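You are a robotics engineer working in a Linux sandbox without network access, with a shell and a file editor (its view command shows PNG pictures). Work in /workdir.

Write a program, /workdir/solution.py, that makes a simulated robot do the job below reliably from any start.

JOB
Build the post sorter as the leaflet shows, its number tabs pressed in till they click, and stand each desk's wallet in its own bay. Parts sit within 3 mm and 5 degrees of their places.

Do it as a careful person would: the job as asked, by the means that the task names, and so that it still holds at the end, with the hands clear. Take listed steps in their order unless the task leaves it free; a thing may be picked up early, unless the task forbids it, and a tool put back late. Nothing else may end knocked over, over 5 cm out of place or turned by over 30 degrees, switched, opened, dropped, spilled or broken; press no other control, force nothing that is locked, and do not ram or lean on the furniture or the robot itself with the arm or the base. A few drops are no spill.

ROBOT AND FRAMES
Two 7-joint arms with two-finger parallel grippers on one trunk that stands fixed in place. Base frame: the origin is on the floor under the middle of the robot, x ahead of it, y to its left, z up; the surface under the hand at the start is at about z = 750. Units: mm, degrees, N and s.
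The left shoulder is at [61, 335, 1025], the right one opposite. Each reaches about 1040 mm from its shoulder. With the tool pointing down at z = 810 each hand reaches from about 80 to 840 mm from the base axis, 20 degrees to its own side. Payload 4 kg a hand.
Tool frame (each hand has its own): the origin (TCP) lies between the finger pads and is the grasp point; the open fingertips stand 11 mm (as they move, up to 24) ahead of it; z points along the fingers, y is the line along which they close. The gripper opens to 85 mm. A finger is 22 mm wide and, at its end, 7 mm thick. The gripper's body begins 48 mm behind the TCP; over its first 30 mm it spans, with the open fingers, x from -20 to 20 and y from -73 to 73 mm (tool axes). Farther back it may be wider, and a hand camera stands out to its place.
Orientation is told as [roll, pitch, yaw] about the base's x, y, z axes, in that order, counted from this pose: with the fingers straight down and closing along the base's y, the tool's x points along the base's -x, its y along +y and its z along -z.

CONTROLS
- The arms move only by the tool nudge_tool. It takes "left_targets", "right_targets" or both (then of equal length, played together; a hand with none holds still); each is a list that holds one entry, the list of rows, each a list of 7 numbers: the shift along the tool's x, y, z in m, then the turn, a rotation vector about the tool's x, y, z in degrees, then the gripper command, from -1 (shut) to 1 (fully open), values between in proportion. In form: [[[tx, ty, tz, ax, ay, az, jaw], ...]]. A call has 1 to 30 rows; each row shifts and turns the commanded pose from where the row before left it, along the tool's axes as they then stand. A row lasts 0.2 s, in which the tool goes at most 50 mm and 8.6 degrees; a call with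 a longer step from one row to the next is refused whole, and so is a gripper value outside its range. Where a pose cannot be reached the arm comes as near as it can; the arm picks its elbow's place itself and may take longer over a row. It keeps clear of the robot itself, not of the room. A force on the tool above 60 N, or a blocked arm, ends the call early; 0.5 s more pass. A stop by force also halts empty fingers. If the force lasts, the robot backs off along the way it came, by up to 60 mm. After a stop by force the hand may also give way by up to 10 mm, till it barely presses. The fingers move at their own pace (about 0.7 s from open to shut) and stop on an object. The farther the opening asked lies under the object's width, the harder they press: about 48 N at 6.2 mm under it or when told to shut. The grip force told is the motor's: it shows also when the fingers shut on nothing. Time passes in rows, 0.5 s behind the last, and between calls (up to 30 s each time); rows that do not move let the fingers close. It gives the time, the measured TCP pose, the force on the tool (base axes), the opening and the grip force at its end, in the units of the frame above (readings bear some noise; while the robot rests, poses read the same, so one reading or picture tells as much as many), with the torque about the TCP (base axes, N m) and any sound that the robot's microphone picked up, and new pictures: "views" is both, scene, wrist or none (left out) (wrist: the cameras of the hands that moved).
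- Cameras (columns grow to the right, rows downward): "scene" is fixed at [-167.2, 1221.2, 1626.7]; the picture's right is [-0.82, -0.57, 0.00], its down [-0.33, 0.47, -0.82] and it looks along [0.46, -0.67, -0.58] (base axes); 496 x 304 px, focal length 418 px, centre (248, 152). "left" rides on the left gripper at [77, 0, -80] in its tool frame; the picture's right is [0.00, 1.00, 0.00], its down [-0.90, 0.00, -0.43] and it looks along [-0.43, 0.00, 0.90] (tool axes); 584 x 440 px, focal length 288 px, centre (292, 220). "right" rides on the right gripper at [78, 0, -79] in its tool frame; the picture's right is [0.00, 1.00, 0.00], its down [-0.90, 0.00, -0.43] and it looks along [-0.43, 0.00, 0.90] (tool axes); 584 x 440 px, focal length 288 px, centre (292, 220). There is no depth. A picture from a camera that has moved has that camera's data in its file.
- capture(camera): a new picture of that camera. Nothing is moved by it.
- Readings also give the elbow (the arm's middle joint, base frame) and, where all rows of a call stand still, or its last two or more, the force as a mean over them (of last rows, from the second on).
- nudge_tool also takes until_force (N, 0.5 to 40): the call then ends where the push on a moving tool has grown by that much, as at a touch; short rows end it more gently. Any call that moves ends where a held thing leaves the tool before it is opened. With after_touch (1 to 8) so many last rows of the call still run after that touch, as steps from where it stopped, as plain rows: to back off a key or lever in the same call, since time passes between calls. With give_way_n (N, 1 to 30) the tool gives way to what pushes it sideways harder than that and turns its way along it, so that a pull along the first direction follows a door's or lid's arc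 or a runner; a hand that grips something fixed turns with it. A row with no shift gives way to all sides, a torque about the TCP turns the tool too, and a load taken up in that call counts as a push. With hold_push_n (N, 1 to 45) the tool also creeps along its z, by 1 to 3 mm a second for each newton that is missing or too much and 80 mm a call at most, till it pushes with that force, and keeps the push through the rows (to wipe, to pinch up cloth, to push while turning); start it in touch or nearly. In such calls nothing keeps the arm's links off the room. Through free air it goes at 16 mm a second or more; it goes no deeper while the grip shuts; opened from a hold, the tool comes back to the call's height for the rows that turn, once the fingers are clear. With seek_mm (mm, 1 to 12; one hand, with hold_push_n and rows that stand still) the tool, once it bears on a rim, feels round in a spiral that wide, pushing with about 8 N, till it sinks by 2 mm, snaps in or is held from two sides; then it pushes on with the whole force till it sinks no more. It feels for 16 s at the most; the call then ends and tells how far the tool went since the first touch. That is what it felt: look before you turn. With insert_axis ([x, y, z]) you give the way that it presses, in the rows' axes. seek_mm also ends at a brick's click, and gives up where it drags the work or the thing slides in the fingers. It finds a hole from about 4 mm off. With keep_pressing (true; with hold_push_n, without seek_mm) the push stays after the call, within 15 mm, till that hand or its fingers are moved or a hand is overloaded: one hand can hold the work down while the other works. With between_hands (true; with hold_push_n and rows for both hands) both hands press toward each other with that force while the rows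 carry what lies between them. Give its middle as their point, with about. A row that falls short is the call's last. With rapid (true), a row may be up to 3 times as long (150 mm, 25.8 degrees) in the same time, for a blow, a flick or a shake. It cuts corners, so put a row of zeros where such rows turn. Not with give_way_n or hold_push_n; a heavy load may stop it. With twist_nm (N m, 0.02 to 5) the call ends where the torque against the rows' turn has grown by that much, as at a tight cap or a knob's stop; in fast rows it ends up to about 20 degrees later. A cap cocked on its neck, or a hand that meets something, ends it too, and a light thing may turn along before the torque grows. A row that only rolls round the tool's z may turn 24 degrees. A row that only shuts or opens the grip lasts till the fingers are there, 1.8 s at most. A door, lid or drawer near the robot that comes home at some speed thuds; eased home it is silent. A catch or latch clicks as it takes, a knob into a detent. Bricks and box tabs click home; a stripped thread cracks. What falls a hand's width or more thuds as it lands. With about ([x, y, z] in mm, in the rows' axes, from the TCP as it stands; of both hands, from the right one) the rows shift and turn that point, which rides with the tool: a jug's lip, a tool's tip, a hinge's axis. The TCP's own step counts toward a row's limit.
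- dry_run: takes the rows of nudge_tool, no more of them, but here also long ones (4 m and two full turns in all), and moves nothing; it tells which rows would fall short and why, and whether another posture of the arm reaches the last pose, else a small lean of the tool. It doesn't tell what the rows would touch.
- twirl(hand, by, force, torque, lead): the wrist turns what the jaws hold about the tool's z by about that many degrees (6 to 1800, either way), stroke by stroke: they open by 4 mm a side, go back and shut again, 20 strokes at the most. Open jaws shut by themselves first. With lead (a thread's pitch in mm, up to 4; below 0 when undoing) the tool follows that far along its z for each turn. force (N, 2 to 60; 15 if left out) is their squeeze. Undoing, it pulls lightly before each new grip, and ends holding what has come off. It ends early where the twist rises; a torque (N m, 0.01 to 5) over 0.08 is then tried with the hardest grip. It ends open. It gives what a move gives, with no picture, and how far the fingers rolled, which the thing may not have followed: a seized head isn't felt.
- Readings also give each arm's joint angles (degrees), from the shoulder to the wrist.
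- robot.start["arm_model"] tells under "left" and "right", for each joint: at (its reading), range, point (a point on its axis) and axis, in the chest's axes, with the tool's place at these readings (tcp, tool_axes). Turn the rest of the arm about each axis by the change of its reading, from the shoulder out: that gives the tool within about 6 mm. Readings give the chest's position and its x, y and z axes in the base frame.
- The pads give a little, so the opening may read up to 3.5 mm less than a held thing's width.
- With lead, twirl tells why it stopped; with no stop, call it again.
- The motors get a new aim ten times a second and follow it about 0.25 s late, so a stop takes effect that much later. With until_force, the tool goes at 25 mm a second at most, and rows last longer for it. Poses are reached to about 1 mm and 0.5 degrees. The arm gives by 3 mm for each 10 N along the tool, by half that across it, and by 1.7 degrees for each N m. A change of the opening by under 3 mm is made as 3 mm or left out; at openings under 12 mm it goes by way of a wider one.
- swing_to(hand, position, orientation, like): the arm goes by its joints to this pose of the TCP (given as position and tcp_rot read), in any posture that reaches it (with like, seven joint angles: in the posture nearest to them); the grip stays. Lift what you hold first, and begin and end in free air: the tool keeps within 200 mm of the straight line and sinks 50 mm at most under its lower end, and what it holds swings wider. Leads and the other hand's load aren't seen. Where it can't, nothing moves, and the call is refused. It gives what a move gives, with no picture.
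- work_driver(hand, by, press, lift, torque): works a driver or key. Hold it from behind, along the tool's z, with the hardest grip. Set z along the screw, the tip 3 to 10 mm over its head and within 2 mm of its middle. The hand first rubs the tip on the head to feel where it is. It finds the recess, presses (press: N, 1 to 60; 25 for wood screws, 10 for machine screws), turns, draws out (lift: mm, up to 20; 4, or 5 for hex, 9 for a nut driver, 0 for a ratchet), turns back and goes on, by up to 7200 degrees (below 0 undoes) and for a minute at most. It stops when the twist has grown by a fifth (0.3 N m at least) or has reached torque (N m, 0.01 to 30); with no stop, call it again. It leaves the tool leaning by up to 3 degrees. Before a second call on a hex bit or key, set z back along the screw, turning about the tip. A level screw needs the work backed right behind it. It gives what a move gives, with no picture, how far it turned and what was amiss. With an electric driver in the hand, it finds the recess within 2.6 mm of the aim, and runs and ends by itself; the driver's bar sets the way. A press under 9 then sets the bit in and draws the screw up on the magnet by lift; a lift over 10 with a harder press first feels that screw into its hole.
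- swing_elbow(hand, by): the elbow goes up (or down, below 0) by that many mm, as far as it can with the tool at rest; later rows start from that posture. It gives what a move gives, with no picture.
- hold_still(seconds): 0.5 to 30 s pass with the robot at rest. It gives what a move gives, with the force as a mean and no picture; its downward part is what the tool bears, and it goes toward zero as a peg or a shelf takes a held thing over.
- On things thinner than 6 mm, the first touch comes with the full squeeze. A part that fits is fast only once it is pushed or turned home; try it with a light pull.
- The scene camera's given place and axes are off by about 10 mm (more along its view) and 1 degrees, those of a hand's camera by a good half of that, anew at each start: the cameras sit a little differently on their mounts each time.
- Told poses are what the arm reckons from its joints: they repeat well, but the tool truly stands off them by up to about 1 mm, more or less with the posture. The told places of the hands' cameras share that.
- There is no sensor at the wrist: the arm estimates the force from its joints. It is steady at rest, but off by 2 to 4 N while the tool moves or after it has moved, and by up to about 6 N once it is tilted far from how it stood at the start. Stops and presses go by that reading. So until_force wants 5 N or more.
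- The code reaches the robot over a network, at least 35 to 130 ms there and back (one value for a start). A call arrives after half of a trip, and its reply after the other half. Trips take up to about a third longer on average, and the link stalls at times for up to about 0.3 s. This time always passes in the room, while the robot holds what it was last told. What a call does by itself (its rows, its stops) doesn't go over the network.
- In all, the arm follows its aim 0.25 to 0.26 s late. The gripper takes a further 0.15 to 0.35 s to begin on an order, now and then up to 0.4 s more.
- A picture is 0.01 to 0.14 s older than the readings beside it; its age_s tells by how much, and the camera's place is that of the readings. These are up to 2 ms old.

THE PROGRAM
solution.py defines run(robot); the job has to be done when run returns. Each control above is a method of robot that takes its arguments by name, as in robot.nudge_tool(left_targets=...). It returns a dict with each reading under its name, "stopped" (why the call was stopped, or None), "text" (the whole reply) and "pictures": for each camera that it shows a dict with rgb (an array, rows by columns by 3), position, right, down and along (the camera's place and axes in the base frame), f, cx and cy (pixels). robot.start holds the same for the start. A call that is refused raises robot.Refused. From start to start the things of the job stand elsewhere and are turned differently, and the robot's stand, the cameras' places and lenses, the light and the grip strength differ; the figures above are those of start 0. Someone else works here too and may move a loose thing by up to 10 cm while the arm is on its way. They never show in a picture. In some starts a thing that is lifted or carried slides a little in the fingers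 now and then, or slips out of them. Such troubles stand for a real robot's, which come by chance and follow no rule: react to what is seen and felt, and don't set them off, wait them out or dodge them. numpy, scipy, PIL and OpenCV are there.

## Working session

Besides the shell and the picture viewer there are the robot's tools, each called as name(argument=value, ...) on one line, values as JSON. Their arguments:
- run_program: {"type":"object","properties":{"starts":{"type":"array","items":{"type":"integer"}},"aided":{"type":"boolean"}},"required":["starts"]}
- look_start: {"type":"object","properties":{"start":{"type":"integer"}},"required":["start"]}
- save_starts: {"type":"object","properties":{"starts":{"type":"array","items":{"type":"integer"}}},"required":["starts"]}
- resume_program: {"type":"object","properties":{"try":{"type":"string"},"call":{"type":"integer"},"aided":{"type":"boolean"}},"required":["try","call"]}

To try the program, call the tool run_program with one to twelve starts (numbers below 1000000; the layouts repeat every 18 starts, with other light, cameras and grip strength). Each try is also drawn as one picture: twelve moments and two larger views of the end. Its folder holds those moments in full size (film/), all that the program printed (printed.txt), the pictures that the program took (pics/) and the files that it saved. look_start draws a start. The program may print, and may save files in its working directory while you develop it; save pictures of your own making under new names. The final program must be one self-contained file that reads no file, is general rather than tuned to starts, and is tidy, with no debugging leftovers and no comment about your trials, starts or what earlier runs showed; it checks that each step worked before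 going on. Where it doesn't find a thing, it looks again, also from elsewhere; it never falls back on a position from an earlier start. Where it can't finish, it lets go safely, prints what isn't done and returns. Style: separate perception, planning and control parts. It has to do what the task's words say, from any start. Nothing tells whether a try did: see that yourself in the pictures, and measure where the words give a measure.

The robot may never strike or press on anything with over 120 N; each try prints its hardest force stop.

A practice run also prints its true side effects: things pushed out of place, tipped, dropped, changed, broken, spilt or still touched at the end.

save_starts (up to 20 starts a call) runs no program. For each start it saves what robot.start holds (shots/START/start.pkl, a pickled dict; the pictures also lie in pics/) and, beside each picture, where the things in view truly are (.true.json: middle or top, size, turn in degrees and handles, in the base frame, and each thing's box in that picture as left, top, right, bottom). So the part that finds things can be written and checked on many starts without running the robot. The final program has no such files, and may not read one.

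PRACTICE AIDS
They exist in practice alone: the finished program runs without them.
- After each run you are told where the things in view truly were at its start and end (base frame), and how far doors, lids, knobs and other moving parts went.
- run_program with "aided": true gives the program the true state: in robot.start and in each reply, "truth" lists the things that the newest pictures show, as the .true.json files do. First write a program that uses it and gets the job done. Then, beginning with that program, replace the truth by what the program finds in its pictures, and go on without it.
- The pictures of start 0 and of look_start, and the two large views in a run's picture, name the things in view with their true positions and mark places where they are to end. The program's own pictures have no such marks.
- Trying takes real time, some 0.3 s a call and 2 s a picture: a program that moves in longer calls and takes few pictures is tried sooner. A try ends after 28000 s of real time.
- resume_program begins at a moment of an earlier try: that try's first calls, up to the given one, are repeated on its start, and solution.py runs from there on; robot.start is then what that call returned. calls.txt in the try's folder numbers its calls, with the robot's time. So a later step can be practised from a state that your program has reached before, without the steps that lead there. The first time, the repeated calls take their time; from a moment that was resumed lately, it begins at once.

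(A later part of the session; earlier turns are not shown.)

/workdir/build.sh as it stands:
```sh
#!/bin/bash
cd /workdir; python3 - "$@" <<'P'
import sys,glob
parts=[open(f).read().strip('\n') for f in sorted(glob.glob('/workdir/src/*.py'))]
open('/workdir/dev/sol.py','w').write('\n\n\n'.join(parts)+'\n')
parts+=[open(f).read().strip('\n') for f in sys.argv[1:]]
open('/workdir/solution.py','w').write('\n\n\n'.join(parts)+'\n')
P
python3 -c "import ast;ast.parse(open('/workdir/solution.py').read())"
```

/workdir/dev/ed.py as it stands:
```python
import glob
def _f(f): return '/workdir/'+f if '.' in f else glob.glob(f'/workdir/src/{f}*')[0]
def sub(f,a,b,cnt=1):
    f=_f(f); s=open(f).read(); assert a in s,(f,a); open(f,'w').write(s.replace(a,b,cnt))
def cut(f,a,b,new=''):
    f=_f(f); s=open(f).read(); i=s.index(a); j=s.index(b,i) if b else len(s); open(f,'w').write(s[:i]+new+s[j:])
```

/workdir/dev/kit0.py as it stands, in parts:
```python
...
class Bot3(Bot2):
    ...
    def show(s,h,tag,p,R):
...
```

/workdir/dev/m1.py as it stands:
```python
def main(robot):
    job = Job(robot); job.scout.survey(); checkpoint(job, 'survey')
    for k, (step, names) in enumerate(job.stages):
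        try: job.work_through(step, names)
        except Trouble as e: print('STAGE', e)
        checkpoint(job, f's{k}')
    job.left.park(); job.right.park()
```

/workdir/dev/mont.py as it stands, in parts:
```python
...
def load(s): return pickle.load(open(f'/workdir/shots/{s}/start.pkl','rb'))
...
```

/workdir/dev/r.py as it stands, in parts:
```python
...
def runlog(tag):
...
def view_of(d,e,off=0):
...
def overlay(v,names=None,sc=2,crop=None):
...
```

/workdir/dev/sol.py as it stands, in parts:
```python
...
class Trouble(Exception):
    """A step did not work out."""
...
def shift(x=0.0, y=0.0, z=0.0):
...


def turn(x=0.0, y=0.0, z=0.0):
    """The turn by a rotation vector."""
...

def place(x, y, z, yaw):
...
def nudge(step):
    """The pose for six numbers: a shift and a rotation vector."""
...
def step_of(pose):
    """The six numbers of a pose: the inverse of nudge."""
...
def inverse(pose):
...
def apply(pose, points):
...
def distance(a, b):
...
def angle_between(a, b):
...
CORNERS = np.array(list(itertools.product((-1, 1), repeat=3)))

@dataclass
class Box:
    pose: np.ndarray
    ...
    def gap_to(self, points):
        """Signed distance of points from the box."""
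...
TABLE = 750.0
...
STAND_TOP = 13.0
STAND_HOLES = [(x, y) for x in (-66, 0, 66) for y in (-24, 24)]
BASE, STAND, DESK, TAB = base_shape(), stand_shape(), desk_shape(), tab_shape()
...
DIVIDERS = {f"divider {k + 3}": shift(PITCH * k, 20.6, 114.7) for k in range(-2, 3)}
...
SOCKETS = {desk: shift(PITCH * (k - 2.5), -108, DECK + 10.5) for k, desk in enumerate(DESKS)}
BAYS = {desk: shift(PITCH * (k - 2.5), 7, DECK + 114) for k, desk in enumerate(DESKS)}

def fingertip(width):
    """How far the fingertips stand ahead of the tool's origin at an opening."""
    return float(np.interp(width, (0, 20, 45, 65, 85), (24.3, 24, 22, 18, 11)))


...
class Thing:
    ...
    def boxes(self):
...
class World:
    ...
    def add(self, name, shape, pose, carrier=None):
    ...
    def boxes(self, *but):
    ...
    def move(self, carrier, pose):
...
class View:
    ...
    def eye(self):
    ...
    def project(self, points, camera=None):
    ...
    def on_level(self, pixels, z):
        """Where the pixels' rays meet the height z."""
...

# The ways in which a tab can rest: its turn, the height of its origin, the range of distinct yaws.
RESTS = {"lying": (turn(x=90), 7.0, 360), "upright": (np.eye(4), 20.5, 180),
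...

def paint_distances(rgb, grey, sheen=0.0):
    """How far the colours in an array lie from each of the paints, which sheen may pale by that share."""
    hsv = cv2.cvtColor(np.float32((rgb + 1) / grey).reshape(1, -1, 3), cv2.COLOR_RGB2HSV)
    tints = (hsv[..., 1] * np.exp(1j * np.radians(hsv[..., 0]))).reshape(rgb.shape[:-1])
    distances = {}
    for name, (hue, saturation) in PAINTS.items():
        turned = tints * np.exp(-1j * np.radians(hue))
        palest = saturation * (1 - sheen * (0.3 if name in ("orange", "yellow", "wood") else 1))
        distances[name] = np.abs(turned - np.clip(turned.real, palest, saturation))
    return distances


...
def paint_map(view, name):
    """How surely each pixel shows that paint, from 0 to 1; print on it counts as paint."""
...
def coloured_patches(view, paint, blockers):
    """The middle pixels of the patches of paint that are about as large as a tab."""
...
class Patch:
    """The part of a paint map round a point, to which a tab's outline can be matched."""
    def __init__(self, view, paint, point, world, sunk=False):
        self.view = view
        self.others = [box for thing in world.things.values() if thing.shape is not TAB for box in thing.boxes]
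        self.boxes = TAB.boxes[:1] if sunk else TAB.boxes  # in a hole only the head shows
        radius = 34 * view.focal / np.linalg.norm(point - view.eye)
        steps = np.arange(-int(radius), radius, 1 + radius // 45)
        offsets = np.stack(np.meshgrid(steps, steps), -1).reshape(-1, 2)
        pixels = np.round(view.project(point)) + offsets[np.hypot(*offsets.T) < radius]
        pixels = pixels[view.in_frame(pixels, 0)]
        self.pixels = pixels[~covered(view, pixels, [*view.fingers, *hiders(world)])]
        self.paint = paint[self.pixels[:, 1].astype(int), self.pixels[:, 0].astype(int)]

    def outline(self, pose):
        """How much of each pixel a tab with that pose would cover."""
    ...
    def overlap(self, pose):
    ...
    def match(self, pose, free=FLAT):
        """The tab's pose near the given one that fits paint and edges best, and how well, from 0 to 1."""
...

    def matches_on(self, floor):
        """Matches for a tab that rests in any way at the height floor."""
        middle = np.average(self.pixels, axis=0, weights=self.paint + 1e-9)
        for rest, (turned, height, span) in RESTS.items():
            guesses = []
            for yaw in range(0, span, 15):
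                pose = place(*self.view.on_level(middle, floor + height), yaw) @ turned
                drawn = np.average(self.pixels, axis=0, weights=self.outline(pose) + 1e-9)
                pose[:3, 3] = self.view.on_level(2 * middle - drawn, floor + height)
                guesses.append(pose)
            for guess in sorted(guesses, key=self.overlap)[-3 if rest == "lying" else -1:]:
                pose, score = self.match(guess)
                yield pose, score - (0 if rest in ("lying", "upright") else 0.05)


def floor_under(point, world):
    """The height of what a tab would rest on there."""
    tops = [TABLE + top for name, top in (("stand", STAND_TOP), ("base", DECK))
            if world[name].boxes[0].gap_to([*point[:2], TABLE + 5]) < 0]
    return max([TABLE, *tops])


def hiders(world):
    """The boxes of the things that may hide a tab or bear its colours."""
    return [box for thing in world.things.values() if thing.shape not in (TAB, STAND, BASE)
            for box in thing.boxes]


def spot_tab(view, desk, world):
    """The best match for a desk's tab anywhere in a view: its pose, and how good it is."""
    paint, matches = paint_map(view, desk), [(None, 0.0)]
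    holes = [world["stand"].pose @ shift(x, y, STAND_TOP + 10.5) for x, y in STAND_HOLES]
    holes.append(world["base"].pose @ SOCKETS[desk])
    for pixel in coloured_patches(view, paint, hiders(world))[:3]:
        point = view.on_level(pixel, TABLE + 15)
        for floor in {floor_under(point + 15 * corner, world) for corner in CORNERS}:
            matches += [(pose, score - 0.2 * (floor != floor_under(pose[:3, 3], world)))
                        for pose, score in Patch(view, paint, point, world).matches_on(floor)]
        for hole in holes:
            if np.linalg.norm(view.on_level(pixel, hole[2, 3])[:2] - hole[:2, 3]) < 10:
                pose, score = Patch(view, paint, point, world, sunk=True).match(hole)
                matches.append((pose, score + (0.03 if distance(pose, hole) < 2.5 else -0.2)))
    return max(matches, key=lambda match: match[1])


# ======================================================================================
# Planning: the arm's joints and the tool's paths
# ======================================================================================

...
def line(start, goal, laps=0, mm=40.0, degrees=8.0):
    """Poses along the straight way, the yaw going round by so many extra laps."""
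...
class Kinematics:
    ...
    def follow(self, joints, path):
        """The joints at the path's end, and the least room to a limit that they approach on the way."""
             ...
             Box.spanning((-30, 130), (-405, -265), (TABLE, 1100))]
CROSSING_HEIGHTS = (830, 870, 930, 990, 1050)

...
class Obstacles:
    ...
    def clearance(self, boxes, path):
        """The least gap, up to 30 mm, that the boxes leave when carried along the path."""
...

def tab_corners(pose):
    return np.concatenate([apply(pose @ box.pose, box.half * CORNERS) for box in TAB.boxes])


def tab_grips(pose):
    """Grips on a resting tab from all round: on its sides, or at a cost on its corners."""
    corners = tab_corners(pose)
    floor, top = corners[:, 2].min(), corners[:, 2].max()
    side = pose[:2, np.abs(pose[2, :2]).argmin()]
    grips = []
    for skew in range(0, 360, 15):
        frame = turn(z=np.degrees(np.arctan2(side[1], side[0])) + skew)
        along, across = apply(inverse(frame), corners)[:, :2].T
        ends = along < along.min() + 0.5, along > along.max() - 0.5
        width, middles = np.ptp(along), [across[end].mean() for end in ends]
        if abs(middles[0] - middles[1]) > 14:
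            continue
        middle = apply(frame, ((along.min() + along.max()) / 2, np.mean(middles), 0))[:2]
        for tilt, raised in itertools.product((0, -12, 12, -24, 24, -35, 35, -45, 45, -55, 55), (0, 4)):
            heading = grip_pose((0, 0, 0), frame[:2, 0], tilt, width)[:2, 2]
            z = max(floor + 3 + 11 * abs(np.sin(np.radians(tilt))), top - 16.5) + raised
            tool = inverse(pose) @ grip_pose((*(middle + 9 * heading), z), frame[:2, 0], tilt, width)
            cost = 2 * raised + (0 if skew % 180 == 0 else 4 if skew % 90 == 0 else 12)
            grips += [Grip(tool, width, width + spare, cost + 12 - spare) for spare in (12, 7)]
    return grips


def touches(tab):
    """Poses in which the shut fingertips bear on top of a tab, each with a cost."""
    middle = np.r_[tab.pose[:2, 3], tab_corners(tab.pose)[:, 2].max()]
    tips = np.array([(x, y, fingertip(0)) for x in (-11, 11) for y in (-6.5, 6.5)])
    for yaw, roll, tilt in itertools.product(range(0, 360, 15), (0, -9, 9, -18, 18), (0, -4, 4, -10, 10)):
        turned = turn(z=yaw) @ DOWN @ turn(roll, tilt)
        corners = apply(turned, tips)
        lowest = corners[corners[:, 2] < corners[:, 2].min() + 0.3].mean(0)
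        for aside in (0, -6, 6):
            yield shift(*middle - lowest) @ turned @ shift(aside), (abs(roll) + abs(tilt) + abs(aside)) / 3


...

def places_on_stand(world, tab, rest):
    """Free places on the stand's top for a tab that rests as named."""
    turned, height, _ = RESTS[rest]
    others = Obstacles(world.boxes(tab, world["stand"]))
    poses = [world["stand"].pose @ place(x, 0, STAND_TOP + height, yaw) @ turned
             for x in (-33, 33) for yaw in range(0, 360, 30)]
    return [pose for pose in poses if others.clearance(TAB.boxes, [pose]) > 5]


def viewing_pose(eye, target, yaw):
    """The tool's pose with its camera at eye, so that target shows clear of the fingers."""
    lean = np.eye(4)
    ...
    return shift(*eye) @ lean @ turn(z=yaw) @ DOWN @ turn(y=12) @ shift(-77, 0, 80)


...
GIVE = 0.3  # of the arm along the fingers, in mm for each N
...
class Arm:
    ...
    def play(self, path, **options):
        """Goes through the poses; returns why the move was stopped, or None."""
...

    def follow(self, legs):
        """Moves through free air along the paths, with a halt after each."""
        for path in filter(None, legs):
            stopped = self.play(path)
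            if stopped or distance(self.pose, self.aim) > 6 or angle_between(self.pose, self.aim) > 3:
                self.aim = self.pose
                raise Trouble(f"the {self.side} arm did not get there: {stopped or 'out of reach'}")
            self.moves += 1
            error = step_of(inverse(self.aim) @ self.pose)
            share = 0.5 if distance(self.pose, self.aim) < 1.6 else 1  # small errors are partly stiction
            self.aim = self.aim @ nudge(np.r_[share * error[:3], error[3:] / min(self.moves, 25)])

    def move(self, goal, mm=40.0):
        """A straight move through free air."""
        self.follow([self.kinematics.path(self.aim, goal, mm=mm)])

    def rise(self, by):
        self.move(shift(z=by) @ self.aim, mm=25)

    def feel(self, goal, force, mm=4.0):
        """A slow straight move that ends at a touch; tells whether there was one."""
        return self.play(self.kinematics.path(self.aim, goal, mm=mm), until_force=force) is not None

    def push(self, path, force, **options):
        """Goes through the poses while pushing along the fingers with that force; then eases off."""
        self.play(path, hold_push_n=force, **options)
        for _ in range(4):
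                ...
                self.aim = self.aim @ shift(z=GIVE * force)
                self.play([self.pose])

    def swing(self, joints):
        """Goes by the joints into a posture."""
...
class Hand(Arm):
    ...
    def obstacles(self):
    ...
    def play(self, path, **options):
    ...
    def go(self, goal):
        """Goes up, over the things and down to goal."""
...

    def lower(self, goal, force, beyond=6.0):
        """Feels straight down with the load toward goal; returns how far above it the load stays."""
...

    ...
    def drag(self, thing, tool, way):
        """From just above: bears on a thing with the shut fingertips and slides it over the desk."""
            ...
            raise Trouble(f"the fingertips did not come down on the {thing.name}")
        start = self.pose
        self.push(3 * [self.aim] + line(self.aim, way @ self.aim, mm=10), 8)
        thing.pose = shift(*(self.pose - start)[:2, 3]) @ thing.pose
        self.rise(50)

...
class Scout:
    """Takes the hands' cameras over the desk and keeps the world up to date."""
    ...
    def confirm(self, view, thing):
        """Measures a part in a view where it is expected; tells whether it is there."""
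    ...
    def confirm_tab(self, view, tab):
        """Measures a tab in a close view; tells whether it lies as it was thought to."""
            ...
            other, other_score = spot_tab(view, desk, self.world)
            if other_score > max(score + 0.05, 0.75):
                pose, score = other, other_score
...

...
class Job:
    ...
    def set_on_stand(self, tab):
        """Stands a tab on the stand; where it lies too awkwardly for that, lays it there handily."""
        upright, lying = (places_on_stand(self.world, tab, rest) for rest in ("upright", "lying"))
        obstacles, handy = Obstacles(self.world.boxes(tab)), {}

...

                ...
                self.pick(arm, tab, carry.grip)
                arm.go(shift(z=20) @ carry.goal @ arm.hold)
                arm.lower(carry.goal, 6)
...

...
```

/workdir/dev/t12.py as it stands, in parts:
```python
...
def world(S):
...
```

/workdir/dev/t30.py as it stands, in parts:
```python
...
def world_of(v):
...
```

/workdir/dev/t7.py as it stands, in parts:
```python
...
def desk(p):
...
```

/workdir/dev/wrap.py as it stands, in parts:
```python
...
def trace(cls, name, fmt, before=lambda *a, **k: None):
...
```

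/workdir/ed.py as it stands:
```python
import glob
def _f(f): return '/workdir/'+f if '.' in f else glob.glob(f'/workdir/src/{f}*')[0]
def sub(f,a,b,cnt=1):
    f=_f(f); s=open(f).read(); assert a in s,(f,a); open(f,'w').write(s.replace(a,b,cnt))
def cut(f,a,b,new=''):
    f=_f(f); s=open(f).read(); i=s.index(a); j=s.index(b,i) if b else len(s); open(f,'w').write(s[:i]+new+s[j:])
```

View /workdir/v/a.png

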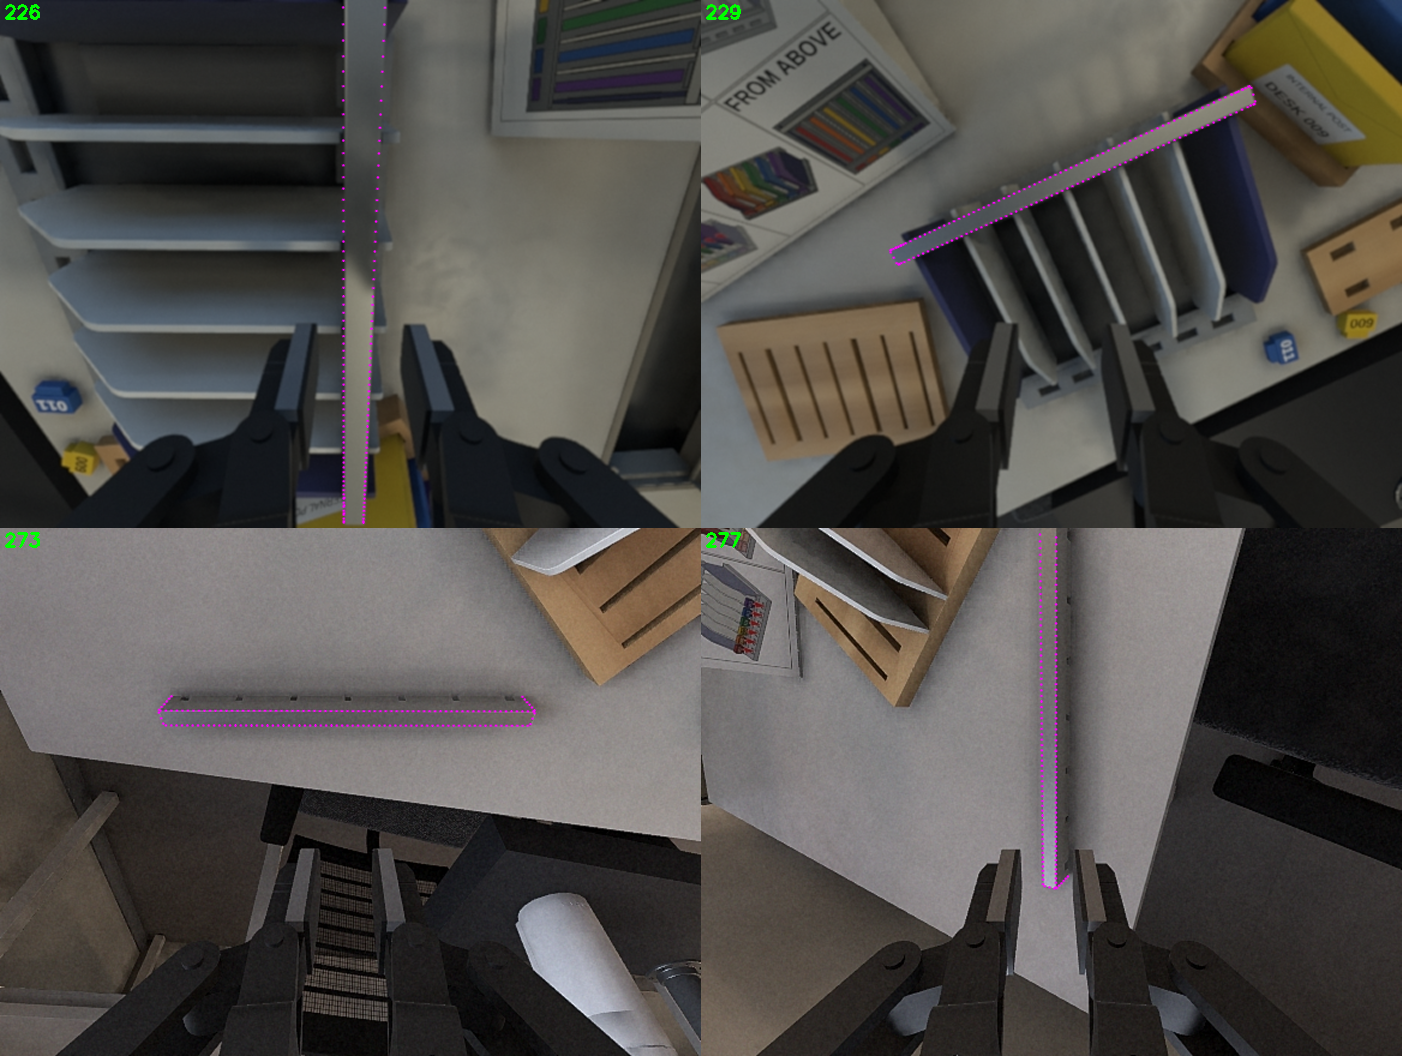

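```bash
cd /workdir
python - <<'EOF'
from ed import *
# ---- control
cut('40','    def follow(self, legs):','    def move(self, goal', '''    def follow(self, legs):
        """Moves through free air along the paths, with a halt after each."""
        for path in filter(None, legs):
            for _ in range(3):
                if stopped := self.play(path):
                    raise Trouble(f"the {self.side} arm did not get there: {stopped}")
                if self._check_aim():
                    break
                path = line(self.aim, path[-1])
            else:
                raise Trouble(f"the {self.side} arm does not reach {np.round(path[-1][:3, 3])}")

    def _check_aim(self):
        """Corrects the aim by where the tool rests in free air; tells whether the two agreed."""
        for _ in range(2):
            if distance(self.pose, self.aim) < 3 and angle_between(self.pose, self.aim) < 1.2:
                self.moves += 1
                error = step_of(inverse(self.aim) @ self.pose)
                share = 0.5 if distance(self.pose, self.aim) < 1.6 else 1  # small errors are partly stiction
                self.aim = self.aim @ nudge(np.r_[share * error[:3], error[3:] / min(self.moves, 25)])
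                return True
            self.play([self.aim])  # the arm may still be settling
        self.aim, self.moves = self.pose, 1
        return False

''')
sub('40','''                self.play([self.pose])
''','''                self.play([self.pose])
        self.moves = 0
''')
sub('40','''        start = self.pose
        self.push(3 * [self.aim] + line(self.aim, way @ self.aim, mm=10), 8)
''','''        start, bearing = self.pose, shift(z=-8 * GIVE) @ self.aim
        self.play(2 * [bearing] + line(bearing, way @ bearing, mm=10))
''')
sub('40','''    def lower(self, goal''','''    def draw_in(self):
        """Brings a load that was taken near the desk's edge farther in, low over the desk."""
        self.follow(plan_way_in(self.posture, self.load, self.solid, self.obstacles, self.world["desk"]))

    def lower(self, goal''')
# ---- planning
sub('32','CROSSING_HEIGHTS = (830, 870, 930, 990, 1050)','CROSSING_HEIGHTS = (812, 830, 850, 870, 900, 930, 990, 1050)')
sub('32','''@dataclass
class Grip:''','''def plan_way_in(start, load, solid, obstacles, desk):
    """Paths that lift a load just over the stand's height and take it away from the desk's front edge."""
    lifted = shift(z=STAND_TOP + 8) @ start.tool
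    for inward in np.array([100, 80, 60]) - (inverse(desk.pose) @ load.pose)[0, 3]:
        goal = shift(*inward * desk.pose[:3, 0]) @ lifted
        if (inward > 15 and obstacles.clearance(solid, line(lifted, goal, mm=8)) > 3
                and start.kinematics.follow(start.joints, line(lifted, goal))[1] > 5):
            return [line(start.tool, lifted), line(lifted, goal)]
    return []


@dataclass
class Grip:''')
sub('32','''    for yaw, roll, tilt in itertools.product(range(0, 360, 15), (0, -9, 9, -18, 18), (0, -4, 4, -10, 10)):''',
'''    for yaw, roll, tilt in itertools.product(range(0, 360, 15), range(-36, 37, 9), (0, -4, 4, -10, 10, -22, 22)):''')
cut('32','def tab_corners','def tab_grips')
sub('10','''def fingertip(width):''','''def tab_corners(pose):
    return np.concatenate([apply(pose @ box.pose, box.half * CORNERS) for box in TAB.boxes])


def fingertip(width):''')
# ---- tabs
cut('22','# The ways in which a tab can rest','def paint_distances','''# The ways in which a tab can rest: its turn, and what is taken off a match since that way is rare.
LYING, UPRIGHT = turn(x=90), np.eye(4)
RESTS = [(LYING, 0), (UPRIGHT, 0), (turn(y=90), 0.05), (turn(x=180), 0.05)]
PROPPED = [(turn(*tip) @ LYING, 0.08) for angle in (-52, -39, -26, -13, 13, 26, 39, 52)
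           for tip in ((angle, 0), (0, angle))]  # on the edge of something


''')
cut('22','    def matches_on','def floor_under','''    def matches_on(self, floor, rests):
        """Matches for a tab that rests in one of these ways at the height floor."""
        middle = np.average(self.pixels, axis=0, weights=self.paint + 1e-9)
        for turned, rarity in rests:
            z, guesses = floor - tab_corners(turned)[:, 2].min(), []
            for yaw in range(0, 360, 15):
                pose = place(*self.view.on_level(middle, z), yaw) @ turned
                drawn = np.average(self.pixels, axis=0, weights=self.outline(pose) + 1e-9)
                pose[:3, 3] = self.view.on_level(2 * middle - drawn, z)
                guesses.append(pose)
            for guess in sorted(guesses, key=self.overlap)[-3 if turned is LYING else -1:]:
                pose, score = self.match(guess)
                yield pose, score - rarity


''')
cut('22','def spot_tab',None,'''def spot_tab(view, desk, world):
    """The best match for a desk's tab anywhere in a view: its pose, and how good it is."""
    paint, matches = paint_map(view, desk), [(None, 0.0)]
    holes = [world["stand"].pose @ shift(x, y, STAND_TOP + 10.5) for x, y in STAND_HOLES]
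    holes.append(world["base"].pose @ SOCKETS[desk])
    for pixel in coloured_patches(view, paint, hiders(world))[:3]:
        point = view.on_level(pixel, TABLE + 15)
        if not is_over_desk(point, world):
            continue
        for hole in holes:
            if np.linalg.norm(view.on_level(pixel, hole[2, 3])[:2] - hole[:2, 3]) < 10:
                pose, score = Patch(view, paint, point, world, sunk=True).match(hole)
                matches.append((pose, score + (0.03 if distance(pose, hole) < 2.5 else -0.2)))
        patch, floors = Patch(view, paint, point, world), {floor_under(point + 15 * way, world) for way in CORNERS}
        for rests, floor in itertools.product((RESTS, PROPPED), floors):
            if rests is RESTS or 0.4 < max(score for _, score in matches) < 0.78:
                matches += [(pose, score - 0.2 * (rests is RESTS and floor != floor_under(pose[:3, 3], world)))
                            for pose, score in patch.matches_on(floor, rests)]
    return max(matches, key=lambda match: match[1])
''')
sub('22','''def hiders(world):''','''def is_over_desk(point, world):
    return apply(inverse(world["desk"].pose), point)[0] > -5


def hiders(world):''')
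cut('32','def places_on_stand','def viewing_pose','''def places_on_stand(world, tab, rest):
    """Free places on the stand's top for a tab that rests with that turn."""
    others = Obstacles(world.boxes(tab, world["stand"]))
    poses = [world["stand"].pose @ place(x, 0, STAND_TOP - tab_corners(rest)[:, 2].min(), yaw) @ rest
             for x in (-33, 33) for yaw in range(0, 360, 30)]
    return [pose for pose in poses if others.clearance(TAB.boxes, [pose]) > 5]


''')
sub('50','("upright", "lying")','(UPRIGHT, LYING)')
sub('50','''                arm.go(shift(z=20) @ carry.goal @ arm.hold)''','''                arm.draw_in()
                arm.go(shift(z=16) @ carry.goal @ arm.hold)''')
EOF
./build.sh dev/wrap.py dev/m1.py; time python dev/t30.py 022_start31:371:orange 022_start31:644:orange 022_start31:360:orange 022_start28:245:red 2>&1 | cut -c1-200 | head
```

```text
371 orange [442.4  -6.9 757. ] up 0.0 score 0.55 ov 0.73 6.5 hsv [24.24  0.8   1.31] [31.26  0.47  1.24] spot 0.61 [  0.   2.  -2.  -1. 174.  20.]
644 orange [442.6  -6.2 757. ] up 0.0 score 0.56 ov 0.68 3.0 hsv [24.91  0.81  1.32] [31.58  0.47  1.27] spot 0.66 [ 0.  4. -4. 26. -0.  0.]
360 orange [440.5  38.5 767. ] up 0.0 score 0.03 ov 0.0 12.2 hsv [33.19  0.16  1.31] [33.72  0.17  1.41] spot 0.76 [  6. -21. -40.  63. -25.  93.]
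245 red [ 608.7 -130.2  757. ] up 0.0 score 0.8 ov 0.92 0.4 hsv [8.38 0.47 1.3 ] [33.4   0.19  1.36] spot 0.79 [-0.  0. -0. -0.  1.  0.]
real	0m9.901s
user	0m9.850s
sys	0m0.166s
```

```bash
cd /workdir && cat > dev/t42.py <<'EOF'
from t30 import *
d,LOG,C=runlog('022_start31'); L={e['n']:e for e in LOG}; ims=[]
for n in (371,644,360):
    v=view_of(d,L[n]); w=world_of(v); pm=paint_map(v,'orange'); P=Patch(v,pm,np.array([442,-6,760.]),w)
    ms=sorted(P.matches_on(750,PROPPED),key=lambda m:-m[1])[:4]; out=[]
    for p,s in ms:
        q,s6=P.match(p,(0,1,3,4,5)); q=shift(z=750-tab_corners(q)[:,2].min())@q; q,s7=P.match(q); out.append((s7,q))
        print(n,round(s+.08,2),p[2,:3].round(2),'->',round(s6,2),round(s7,2),round(P.overlap(q),2),q[2,:3].round(2),q[:3,3].round(1),q[:2,2].round(2))
    v.things['orange tab']=(TAB,max(out,key=lambda o:o[0])[1]); u=v.project(np.array([442,-6,760.]))
    ims.append(overlay(v,['orange tab'],3,(u[0]-60,u[1]-60,u[0]+60,u[1]+60))[:355,:355])
show(ims,3)
EOF
python dev/t42.py 2>&1 | head -20
```

```text
371 0.76 [ 0.    0.9  -0.44] -> 0.78 0.77 0.87 [-0.02  0.92 -0.4 ] [439.9  -7.1 761. ] [0.91 0.08]
371 0.71 [0.   0.9  0.44] -> 0.73 0.72 0.82 [0.11 0.91 0.4 ] [435.   -6.9 764. ] [-0.91 -0.03]
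371 0.7 [0.   0.97 0.22] -> 0.77 0.69 0.84 [0.01 0.93 0.38] [436.5  -6.8 762.4] [-0.92 -0.07]
371 0.7 [ 0.    0.97 -0.22] -> 0.83 0.79 0.87 [-0.    0.92 -0.39] [440.4  -6.9 760.6] [0.91 0.09]
644 0.74 [ 0.    0.9  -0.44] -> 0.8 0.74 0.83 [ 0.01  0.82 -0.57] [435.4  -6.6 761.9] [0.81 0.13]
644 0.7 [ 0.    0.78 -0.63] -> 0.69 0.69 0.82 [-0.03  0.81 -0.58] [434.9  -7.  762.4] [0.81 0.09]
644 0.7 [ 0.    0.97 -0.22] -> 0.78 0.78 0.82 [-0.01  0.9  -0.44] [438.8  -6.4 761. ] [0.89 0.12]
644 0.69 [0.   0.97 0.22] -> 0.77 0.66 0.8 [0.01 0.91 0.41] [436.   -6.8 762.9] [-0.91 -0.06]
360 0.83 [ 0.    0.9  -0.44] -> 0.85 0.83 0.95 [ 0.04  0.91 -0.4 ] [440.4  -6.9 761.3] [0.9  0.14]
360 0.78 [ 0.    0.97 -0.22] -> 0.92 0.84 0.94 [ 0.05  0.92 -0.4 ] [440.4  -6.8 761.5] [0.91 0.14]
360 0.73 [-0.22  0.97  0.  ] -> 0.88 0.83 0.94 [ 0.05  0.91 -0.4 ] [440.3  -6.8 761.5] [0.9  0.14]
360 0.71 [-0.63  0.78  0.  ] -> 0.72 0.73 0.85 [-0.6   0.78  0.18] [436.   -9.6 767.5] [-0.02 -0.98]
```

View /workdir/v/a.png

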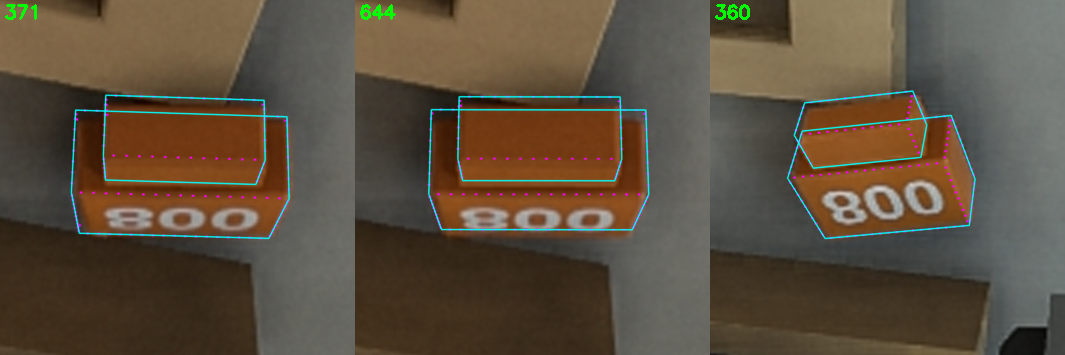

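```bash
cd /workdir && python - <<'EOF'
from ed import *
cut('22','# The ways in which a tab can rest','def paint_distances','''# The turns with which a tab can rest: flat on any side, or propped up on the edge of something.
LYING, UPRIGHT = turn(x=90), np.eye(4)
RESTS = [LYING, UPRIGHT, turn(y=90), turn(x=180)]
PROPPED = [turn(*tip) @ LYING for angle in (-45, -20, 20, 45) for tip in ((angle, 0), (0, angle))]


''')
cut('22','    def matches_on','def floor_under','''    def guesses(self, rest, floor):
        """Poses with all yaws for a tab that rests with that turn at the height floor, the likeliest first."""
        middle = np.average(self.pixels, axis=0, weights=self.paint + 1e-9)
        poses = [resting(turn(z=yaw) @ rest, floor) for yaw in range(0, 360, 15)]
        for pose in poses:
            pose[:3, 3] = self.view.on_level(middle, pose[2, 3])
            drawn = np.average(self.pixels, axis=0, weights=self.outline(pose) + 1e-9)
            pose[:3, 3] = self.view.on_level(2 * middle - drawn, pose[2, 3])
        return sorted(poses, key=self.overlap, reverse=True)

    def flat_matches(self, floor):
        for rest in RESTS:
            for guess in self.guesses(rest, floor)[:3 if rest is LYING else 1]:
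                pose, score = self.match(guess)
                is_rare = rest is not LYING and rest is not UPRIGHT
                yield pose, score - 0.05 * is_rare - 0.2 * (floor != floor_under(pose[:3, 3], self.world))

    def propped_matches(self, floor):
        for rest in PROPPED:
            pose, _ = self.match(self.guesses(rest, floor)[0], free=(0, 1, 3, 4, 5))
            pose, score = self.match(resting(pose, floor))
            upper = [point for point in apply(pose, TAB.points) if point[2] > floor + 5]
            if np.abs(pose[2, :3]).max() < 0.975 and min(box.gap_to(upper).min() for box in self.others) < 4:
                yield pose, score - 0.06


''')
sub('22','''        self.view = view
        self.others''','''        self.view, self.world = view, world
        self.others''')
cut('22','''        for rests, floor in itertools''',None,'''        matches += [match for floor in floors for match in patch.flat_matches(floor)]
        if 0.4 < max(score for _, score in matches) < 0.8:
            matches += [match for floor in floors for match in patch.propped_matches(floor)]
    return max(matches, key=lambda match: match[1])
''')
sub('10','''def fingertip(width):''','''def resting(tab_pose, floor):
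    return shift(z=floor - tab_corners(tab_pose)[:, 2].min()) @ tab_pose


def fingertip(width):''')
sub('32','''world["stand"].pose @ place(x, 0, STAND_TOP - tab_corners(rest)[:, 2].min(), yaw) @ rest''','''resting(world["stand"].pose @ place(x, 0, 0, yaw) @ rest, TABLE + STAND_TOP)''')
sub('45','max(score + 0.05, 0.75)','max(score + 0.05, 0.7)')
EOF
./build.sh dev/wrap.py dev/m1.py; cat > dev/t43.py <<'EOF'
from t30 import *
import re
from multiprocessing import Pool
def one(tag):
    d,LOG,C=runlog(tag); L={e['n']:e for e in LOG}; out=[]; k=0
    for m in re.finditer(r'  (\d+) confirm (\w+) tab (\w+) (\[.*?\])',open(d+'/trace.txt').read()):
        v=view_of(d,L[int(m[1])]); w=world_of(v); t=w[m[2]+' tab']; b=t.pose; k+=1
        ok=Scout(w,None,None).confirm_tab(v,t); s=step_of(inverse(b)@t.pose)
        if str(ok)!=m[3] or np.abs(s-eval(m[4])).max()>1.5: out.append(f'{tag[-2:]} {m[1]} {m[2]} was {m[3]} {m[4]} now {ok} {s.round(1)} lost {t.is_lost}')
    return '\n'.join(out+[f'{tag} {k}'])
for s in Pool(2).imap(one,sys.argv[1:]): print(s,flush=True)
EOF
time OMP_NUM_THREADS=1 python dev/t43.py 021_start{19,20,21,23} 022_start{24,26,27,28,29,30,31,32,33,34,35} 2>&1 | grep -v "^02" | cut -c1-170 | head -20
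```

```text
28 491 red was False [0.0, 0.0, 0.0, 0.0, 0.0, 0.0] now False [ 658.2   27.4   13.3  -12.7 -112.5  -31.6] lost False
31 360 orange was False [0.0, 0.0, 0.0, 0.0, 0.0, 0.0] now False [  5.9 -20.9 -39.9  62.2 -24.9  91.7] lost False
31 756 orange was False [0.0, 0.0, 0.0, 0.0, 0.0, 0.0] now False [ 0.3  4.  -3.6 26.4 -0.2 -0.3] lost False
31 792 yellow was True [-0.1, 0.0, 0.0, 0.0, -0.0, 0.2] now True [  1.5  -2.    0.    0.    0.  -10.7] lost False
real	1m1.879s
user	1m57.096s
sys	0m2.454s
```

```bash
cd /workdir && python - <<'EOF'
from ed import *
sub('45','if other_score > max(score + 0.05, 0.7):','if other_score > max(score + 0.05, 0.7) and distance(other, expected) < 150:')
EOF
./build.sh dev/wrap.py dev/m1.py; cat > dev/t42.py <<'EOF'
from t30 import *
d,LOG,C=runlog('022_start31'); L={e['n']:e for e in LOG}; ims=[]
for n in [n for n in L if 359<n<372 or 628<n<645]:
    v=view_of(d,L[n]); w=world_of(v); pm=paint_map(v,'orange'); P=Patch(v,pm,np.array([442,-6,760.]),w)
    p,s=spot_tab(v,'orange',w); print(n,round(s,2),p[2,:3].round(2),p[:3,3].round(),'|',[(round(s,2),round(p[2,2],2)) for p,s in sorted(P.propped_matches(750),key=lambda m:-m[1])[:3]])
EOF
python dev/t42.py 2>&1 | sed 's/np.float64//g' | head -20
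```

```text
360 0.79 [-0.02  0.91 -0.42] [440.  -7. 761.] | [((0.79), (-0.42)), ((0.78), (-0.4)), ((0.7), (0.19))]
366 0.82 [0. 1. 0.] [442.  -7. 757.] | [((0.87), (-0.41)), ((0.81), (-0.4)), ((0.8), (0.34))]
371 0.68 [ 0.05  0.9  -0.43] [438.  -6. 762.] | [((0.73), (-0.4)), ((0.67), (0.38)), ((0.66), (0.09))]
631 0.8 [0. 1. 0.] [443.  -7. 757.] | [((0.9), (-0.41)), ((0.9), (-0.4)), ((0.83), (0.37))]
636 0.69 [-0.    0.89 -0.46] [439.  -7. 761.] | [((0.72), (-0.45)), ((0.64), (0.39)), ((0.62), (-0.02))]
640 0.82 [0. 1. 0.] [443.  -6. 757.] | [((0.89), (-0.41)), ((0.89), (-0.42)), ((0.82), (0.34))]
644 0.66 [ 0.02  0.82 -0.57] [435.  -7. 762.] | [((0.71), (-0.45)), ((0.67), (0.1)), ((0.63), (0.39))]
```

```bash
cd /workdir && python - <<'EOF'
from ed import *
sub('22','in matches) < 0.8:','in matches) < 0.88:')
EOF
cat runs/02[12]_*/trace.txt | grep -E "confirm [a-z]" | sed -E 's/^ +[0-9]+ confirm //; s/ \[.*sup//; s/(left|right) end/end/; s/divider [0-9]/divider/; s/^[a-z]+ (tab|wallet)/\1/' | sort -k1,1 | awk '{k=$1" "$(NF-1); a[k]=a[k]" "$NF} END{for(k in a) print k, a[k]}' | python -c "
import sys,numpy as np
for l in sys.stdin:
    p=l.split(); v=np.sort(np.array(p[2:],float)); print(p[0],p[1],len(v),v[:8],np.median(v))"; cat runs/02[12]_*/trace.txt | grep -c "confirm_sorter False"; cat runs/02[12]_*/trace.txt | grep -c "confirm_sorter True"; grep -h "confirm [a-z0-9 ]* False" runs/02[12]_*/trace.txt | grep -v tab | head; grep "heard" runs/02[12]_*/trace.txt | grep -v "heard snap" | head
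```

```text
end True 61 [0.76 0.77 0.77 0.77 0.78 0.79 0.82 0.82] 0.9
tab True 352 [0.52 0.52 0.55 0.57 0.58 0.59 0.61 0.61] 0.87
divider False 9 [0.29 0.43 0.45 0.51 0.55 0.57 0.63 0.63] 0.55
tab False 36 [0.   0.   0.   0.   0.   0.   0.   0.03] 0.68
rail False 12 [0.6  0.61 0.62 0.63 0.64 0.64 0.65 0.65] 0.645
divider True 151 [0.69 0.72 0.72 0.72 0.74 0.75 0.75 0.75] 0.88
wallet True 181 [0.69 0.72 0.74 0.74 0.74 0.76 0.77 0.77] 0.91
rail True 38 [0.68 0.68 0.68 0.69 0.69 0.76 0.85 0.86] 0.95
wallet False 1 [0.38] 0.38
0
644
  667 confirm orange wallet False [0.0, 0.0, 0.0, 0.0, 0.0, 0.0] sup 0.38
  132 confirm divider 1 False [0.0, 0.0, 0.0, 0.0, 0.0, 0.0] sup 0.29
  217 confirm divider 1 False [0.0, 0.0, 0.0, 0.0, 0.0, 0.0] sup 0.43
  143 confirm divider 2 False [0.0, 0.0, 0.0, 0.0, 0.0, 0.0] sup 0.63
  237 confirm rail False [0.0, 0.0, 0.0, 0.0, 0.0, 0.0] sup 0.64
  240 confirm rail False [0.0, 0.0, 0.0, 0.0, 0.0, 0.0] sup 0.65
  248 confirm rail False [0.0, 0.0, 0.0, 0.0, 0.0, 0.0] sup 0.62
  251 confirm rail False [0.0, 0.0, 0.0, 0.0, 0.0, 0.0] sup 0.66
  254 confirm rail False [0.0, 0.0, 0.0, 0.0, 0.0, 0.0] sup 0.67
  259 confirm rail False [0.0, 0.0, 0.0, 0.0, 0.0, 0.0] sup 0.63
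runs/022_start31/trace.txt:  421 heard thud, thud
runs/022_start31/trace.txt:  458 heard thud
runs/022_start33/trace.txt:  370 heard thud
```

```bash
cd /workdir && cat > dev/t44.py <<'EOF'
from t30 import *
import re, sol
from multiprocessing import Pool
def one(tag):
    d,LOG,C=runlog(tag); L={e['n']:e for e in LOG}; out=[]
    home={t[0]:t[2] for t in pickle.load(open(d+'/ck_survey.pkl','rb'))[1]['things']}
    best=[0]; f=sol.support
    def sup(*a,**k): s=f(*a,**k); best[0]=max(best[0],s); return s
    sol.support=sup
    for m in re.finditer(r'  (\d+) confirm (divider \d|\w+ wallet) (\w+)',open(d+'/trace.txt').read()):
        v=view_of(d,L[int(m[1])]); w=world_of(v); t=w[m[2]]
        if distance(t.pose,home[t.name])<9: empt=[p for k,p in home.items() if (('wallet' in k)==('wallet' in t.name)) and ('wall' in k or 'div' in k) and 'rack' not in k and distance(p,w[k].pose)>30]
        else: empt=[w['base'].pose@p for p in (BAYS if 'wallet' in t.name else DIVIDERS).values()]; empt=[p for p in empt if all(distance(p,x.pose)>9 for x in w.things.values())]
        for p in empt:
            if distance(p,t.pose)<50:
                g=w.add('ghost',t.shape,p,w['rack of walls']); best[0]=0; Scout(w,None,None).confirm(v,g); out.append((round(best[0],2),t.name[-3:]=='let'))
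    sol.support=f
    return out
R=np.array(sum(Pool(2).map(one,sys.argv[1:]),[]))
for k in (0,1): print(k,(R[:,1]==k).sum(),np.sort(R[R[:,1]==k,0])[::-1][:12])
EOF
./build.sh dev/wrap.py dev/m1.py; time OMP_NUM_THREADS=1 python dev/t44.py 021_start{19,20,21,23} 022_start{24,26,27,28,29,30,32,34,35} 2>&1 | grep -v confirm | head
```

```text
0 137 [0.73 0.73 0.69 0.62 0.62 0.61 0.56 0.54 0.54 0.54 0.53 0.52]
1 132 [0.9  0.89 0.88 0.83 0.83 0.82 0.81 0.81 0.8  0.78 0.77 0.77]
real	0m34.381s
user	1m4.650s
sys	0m0.260s
```

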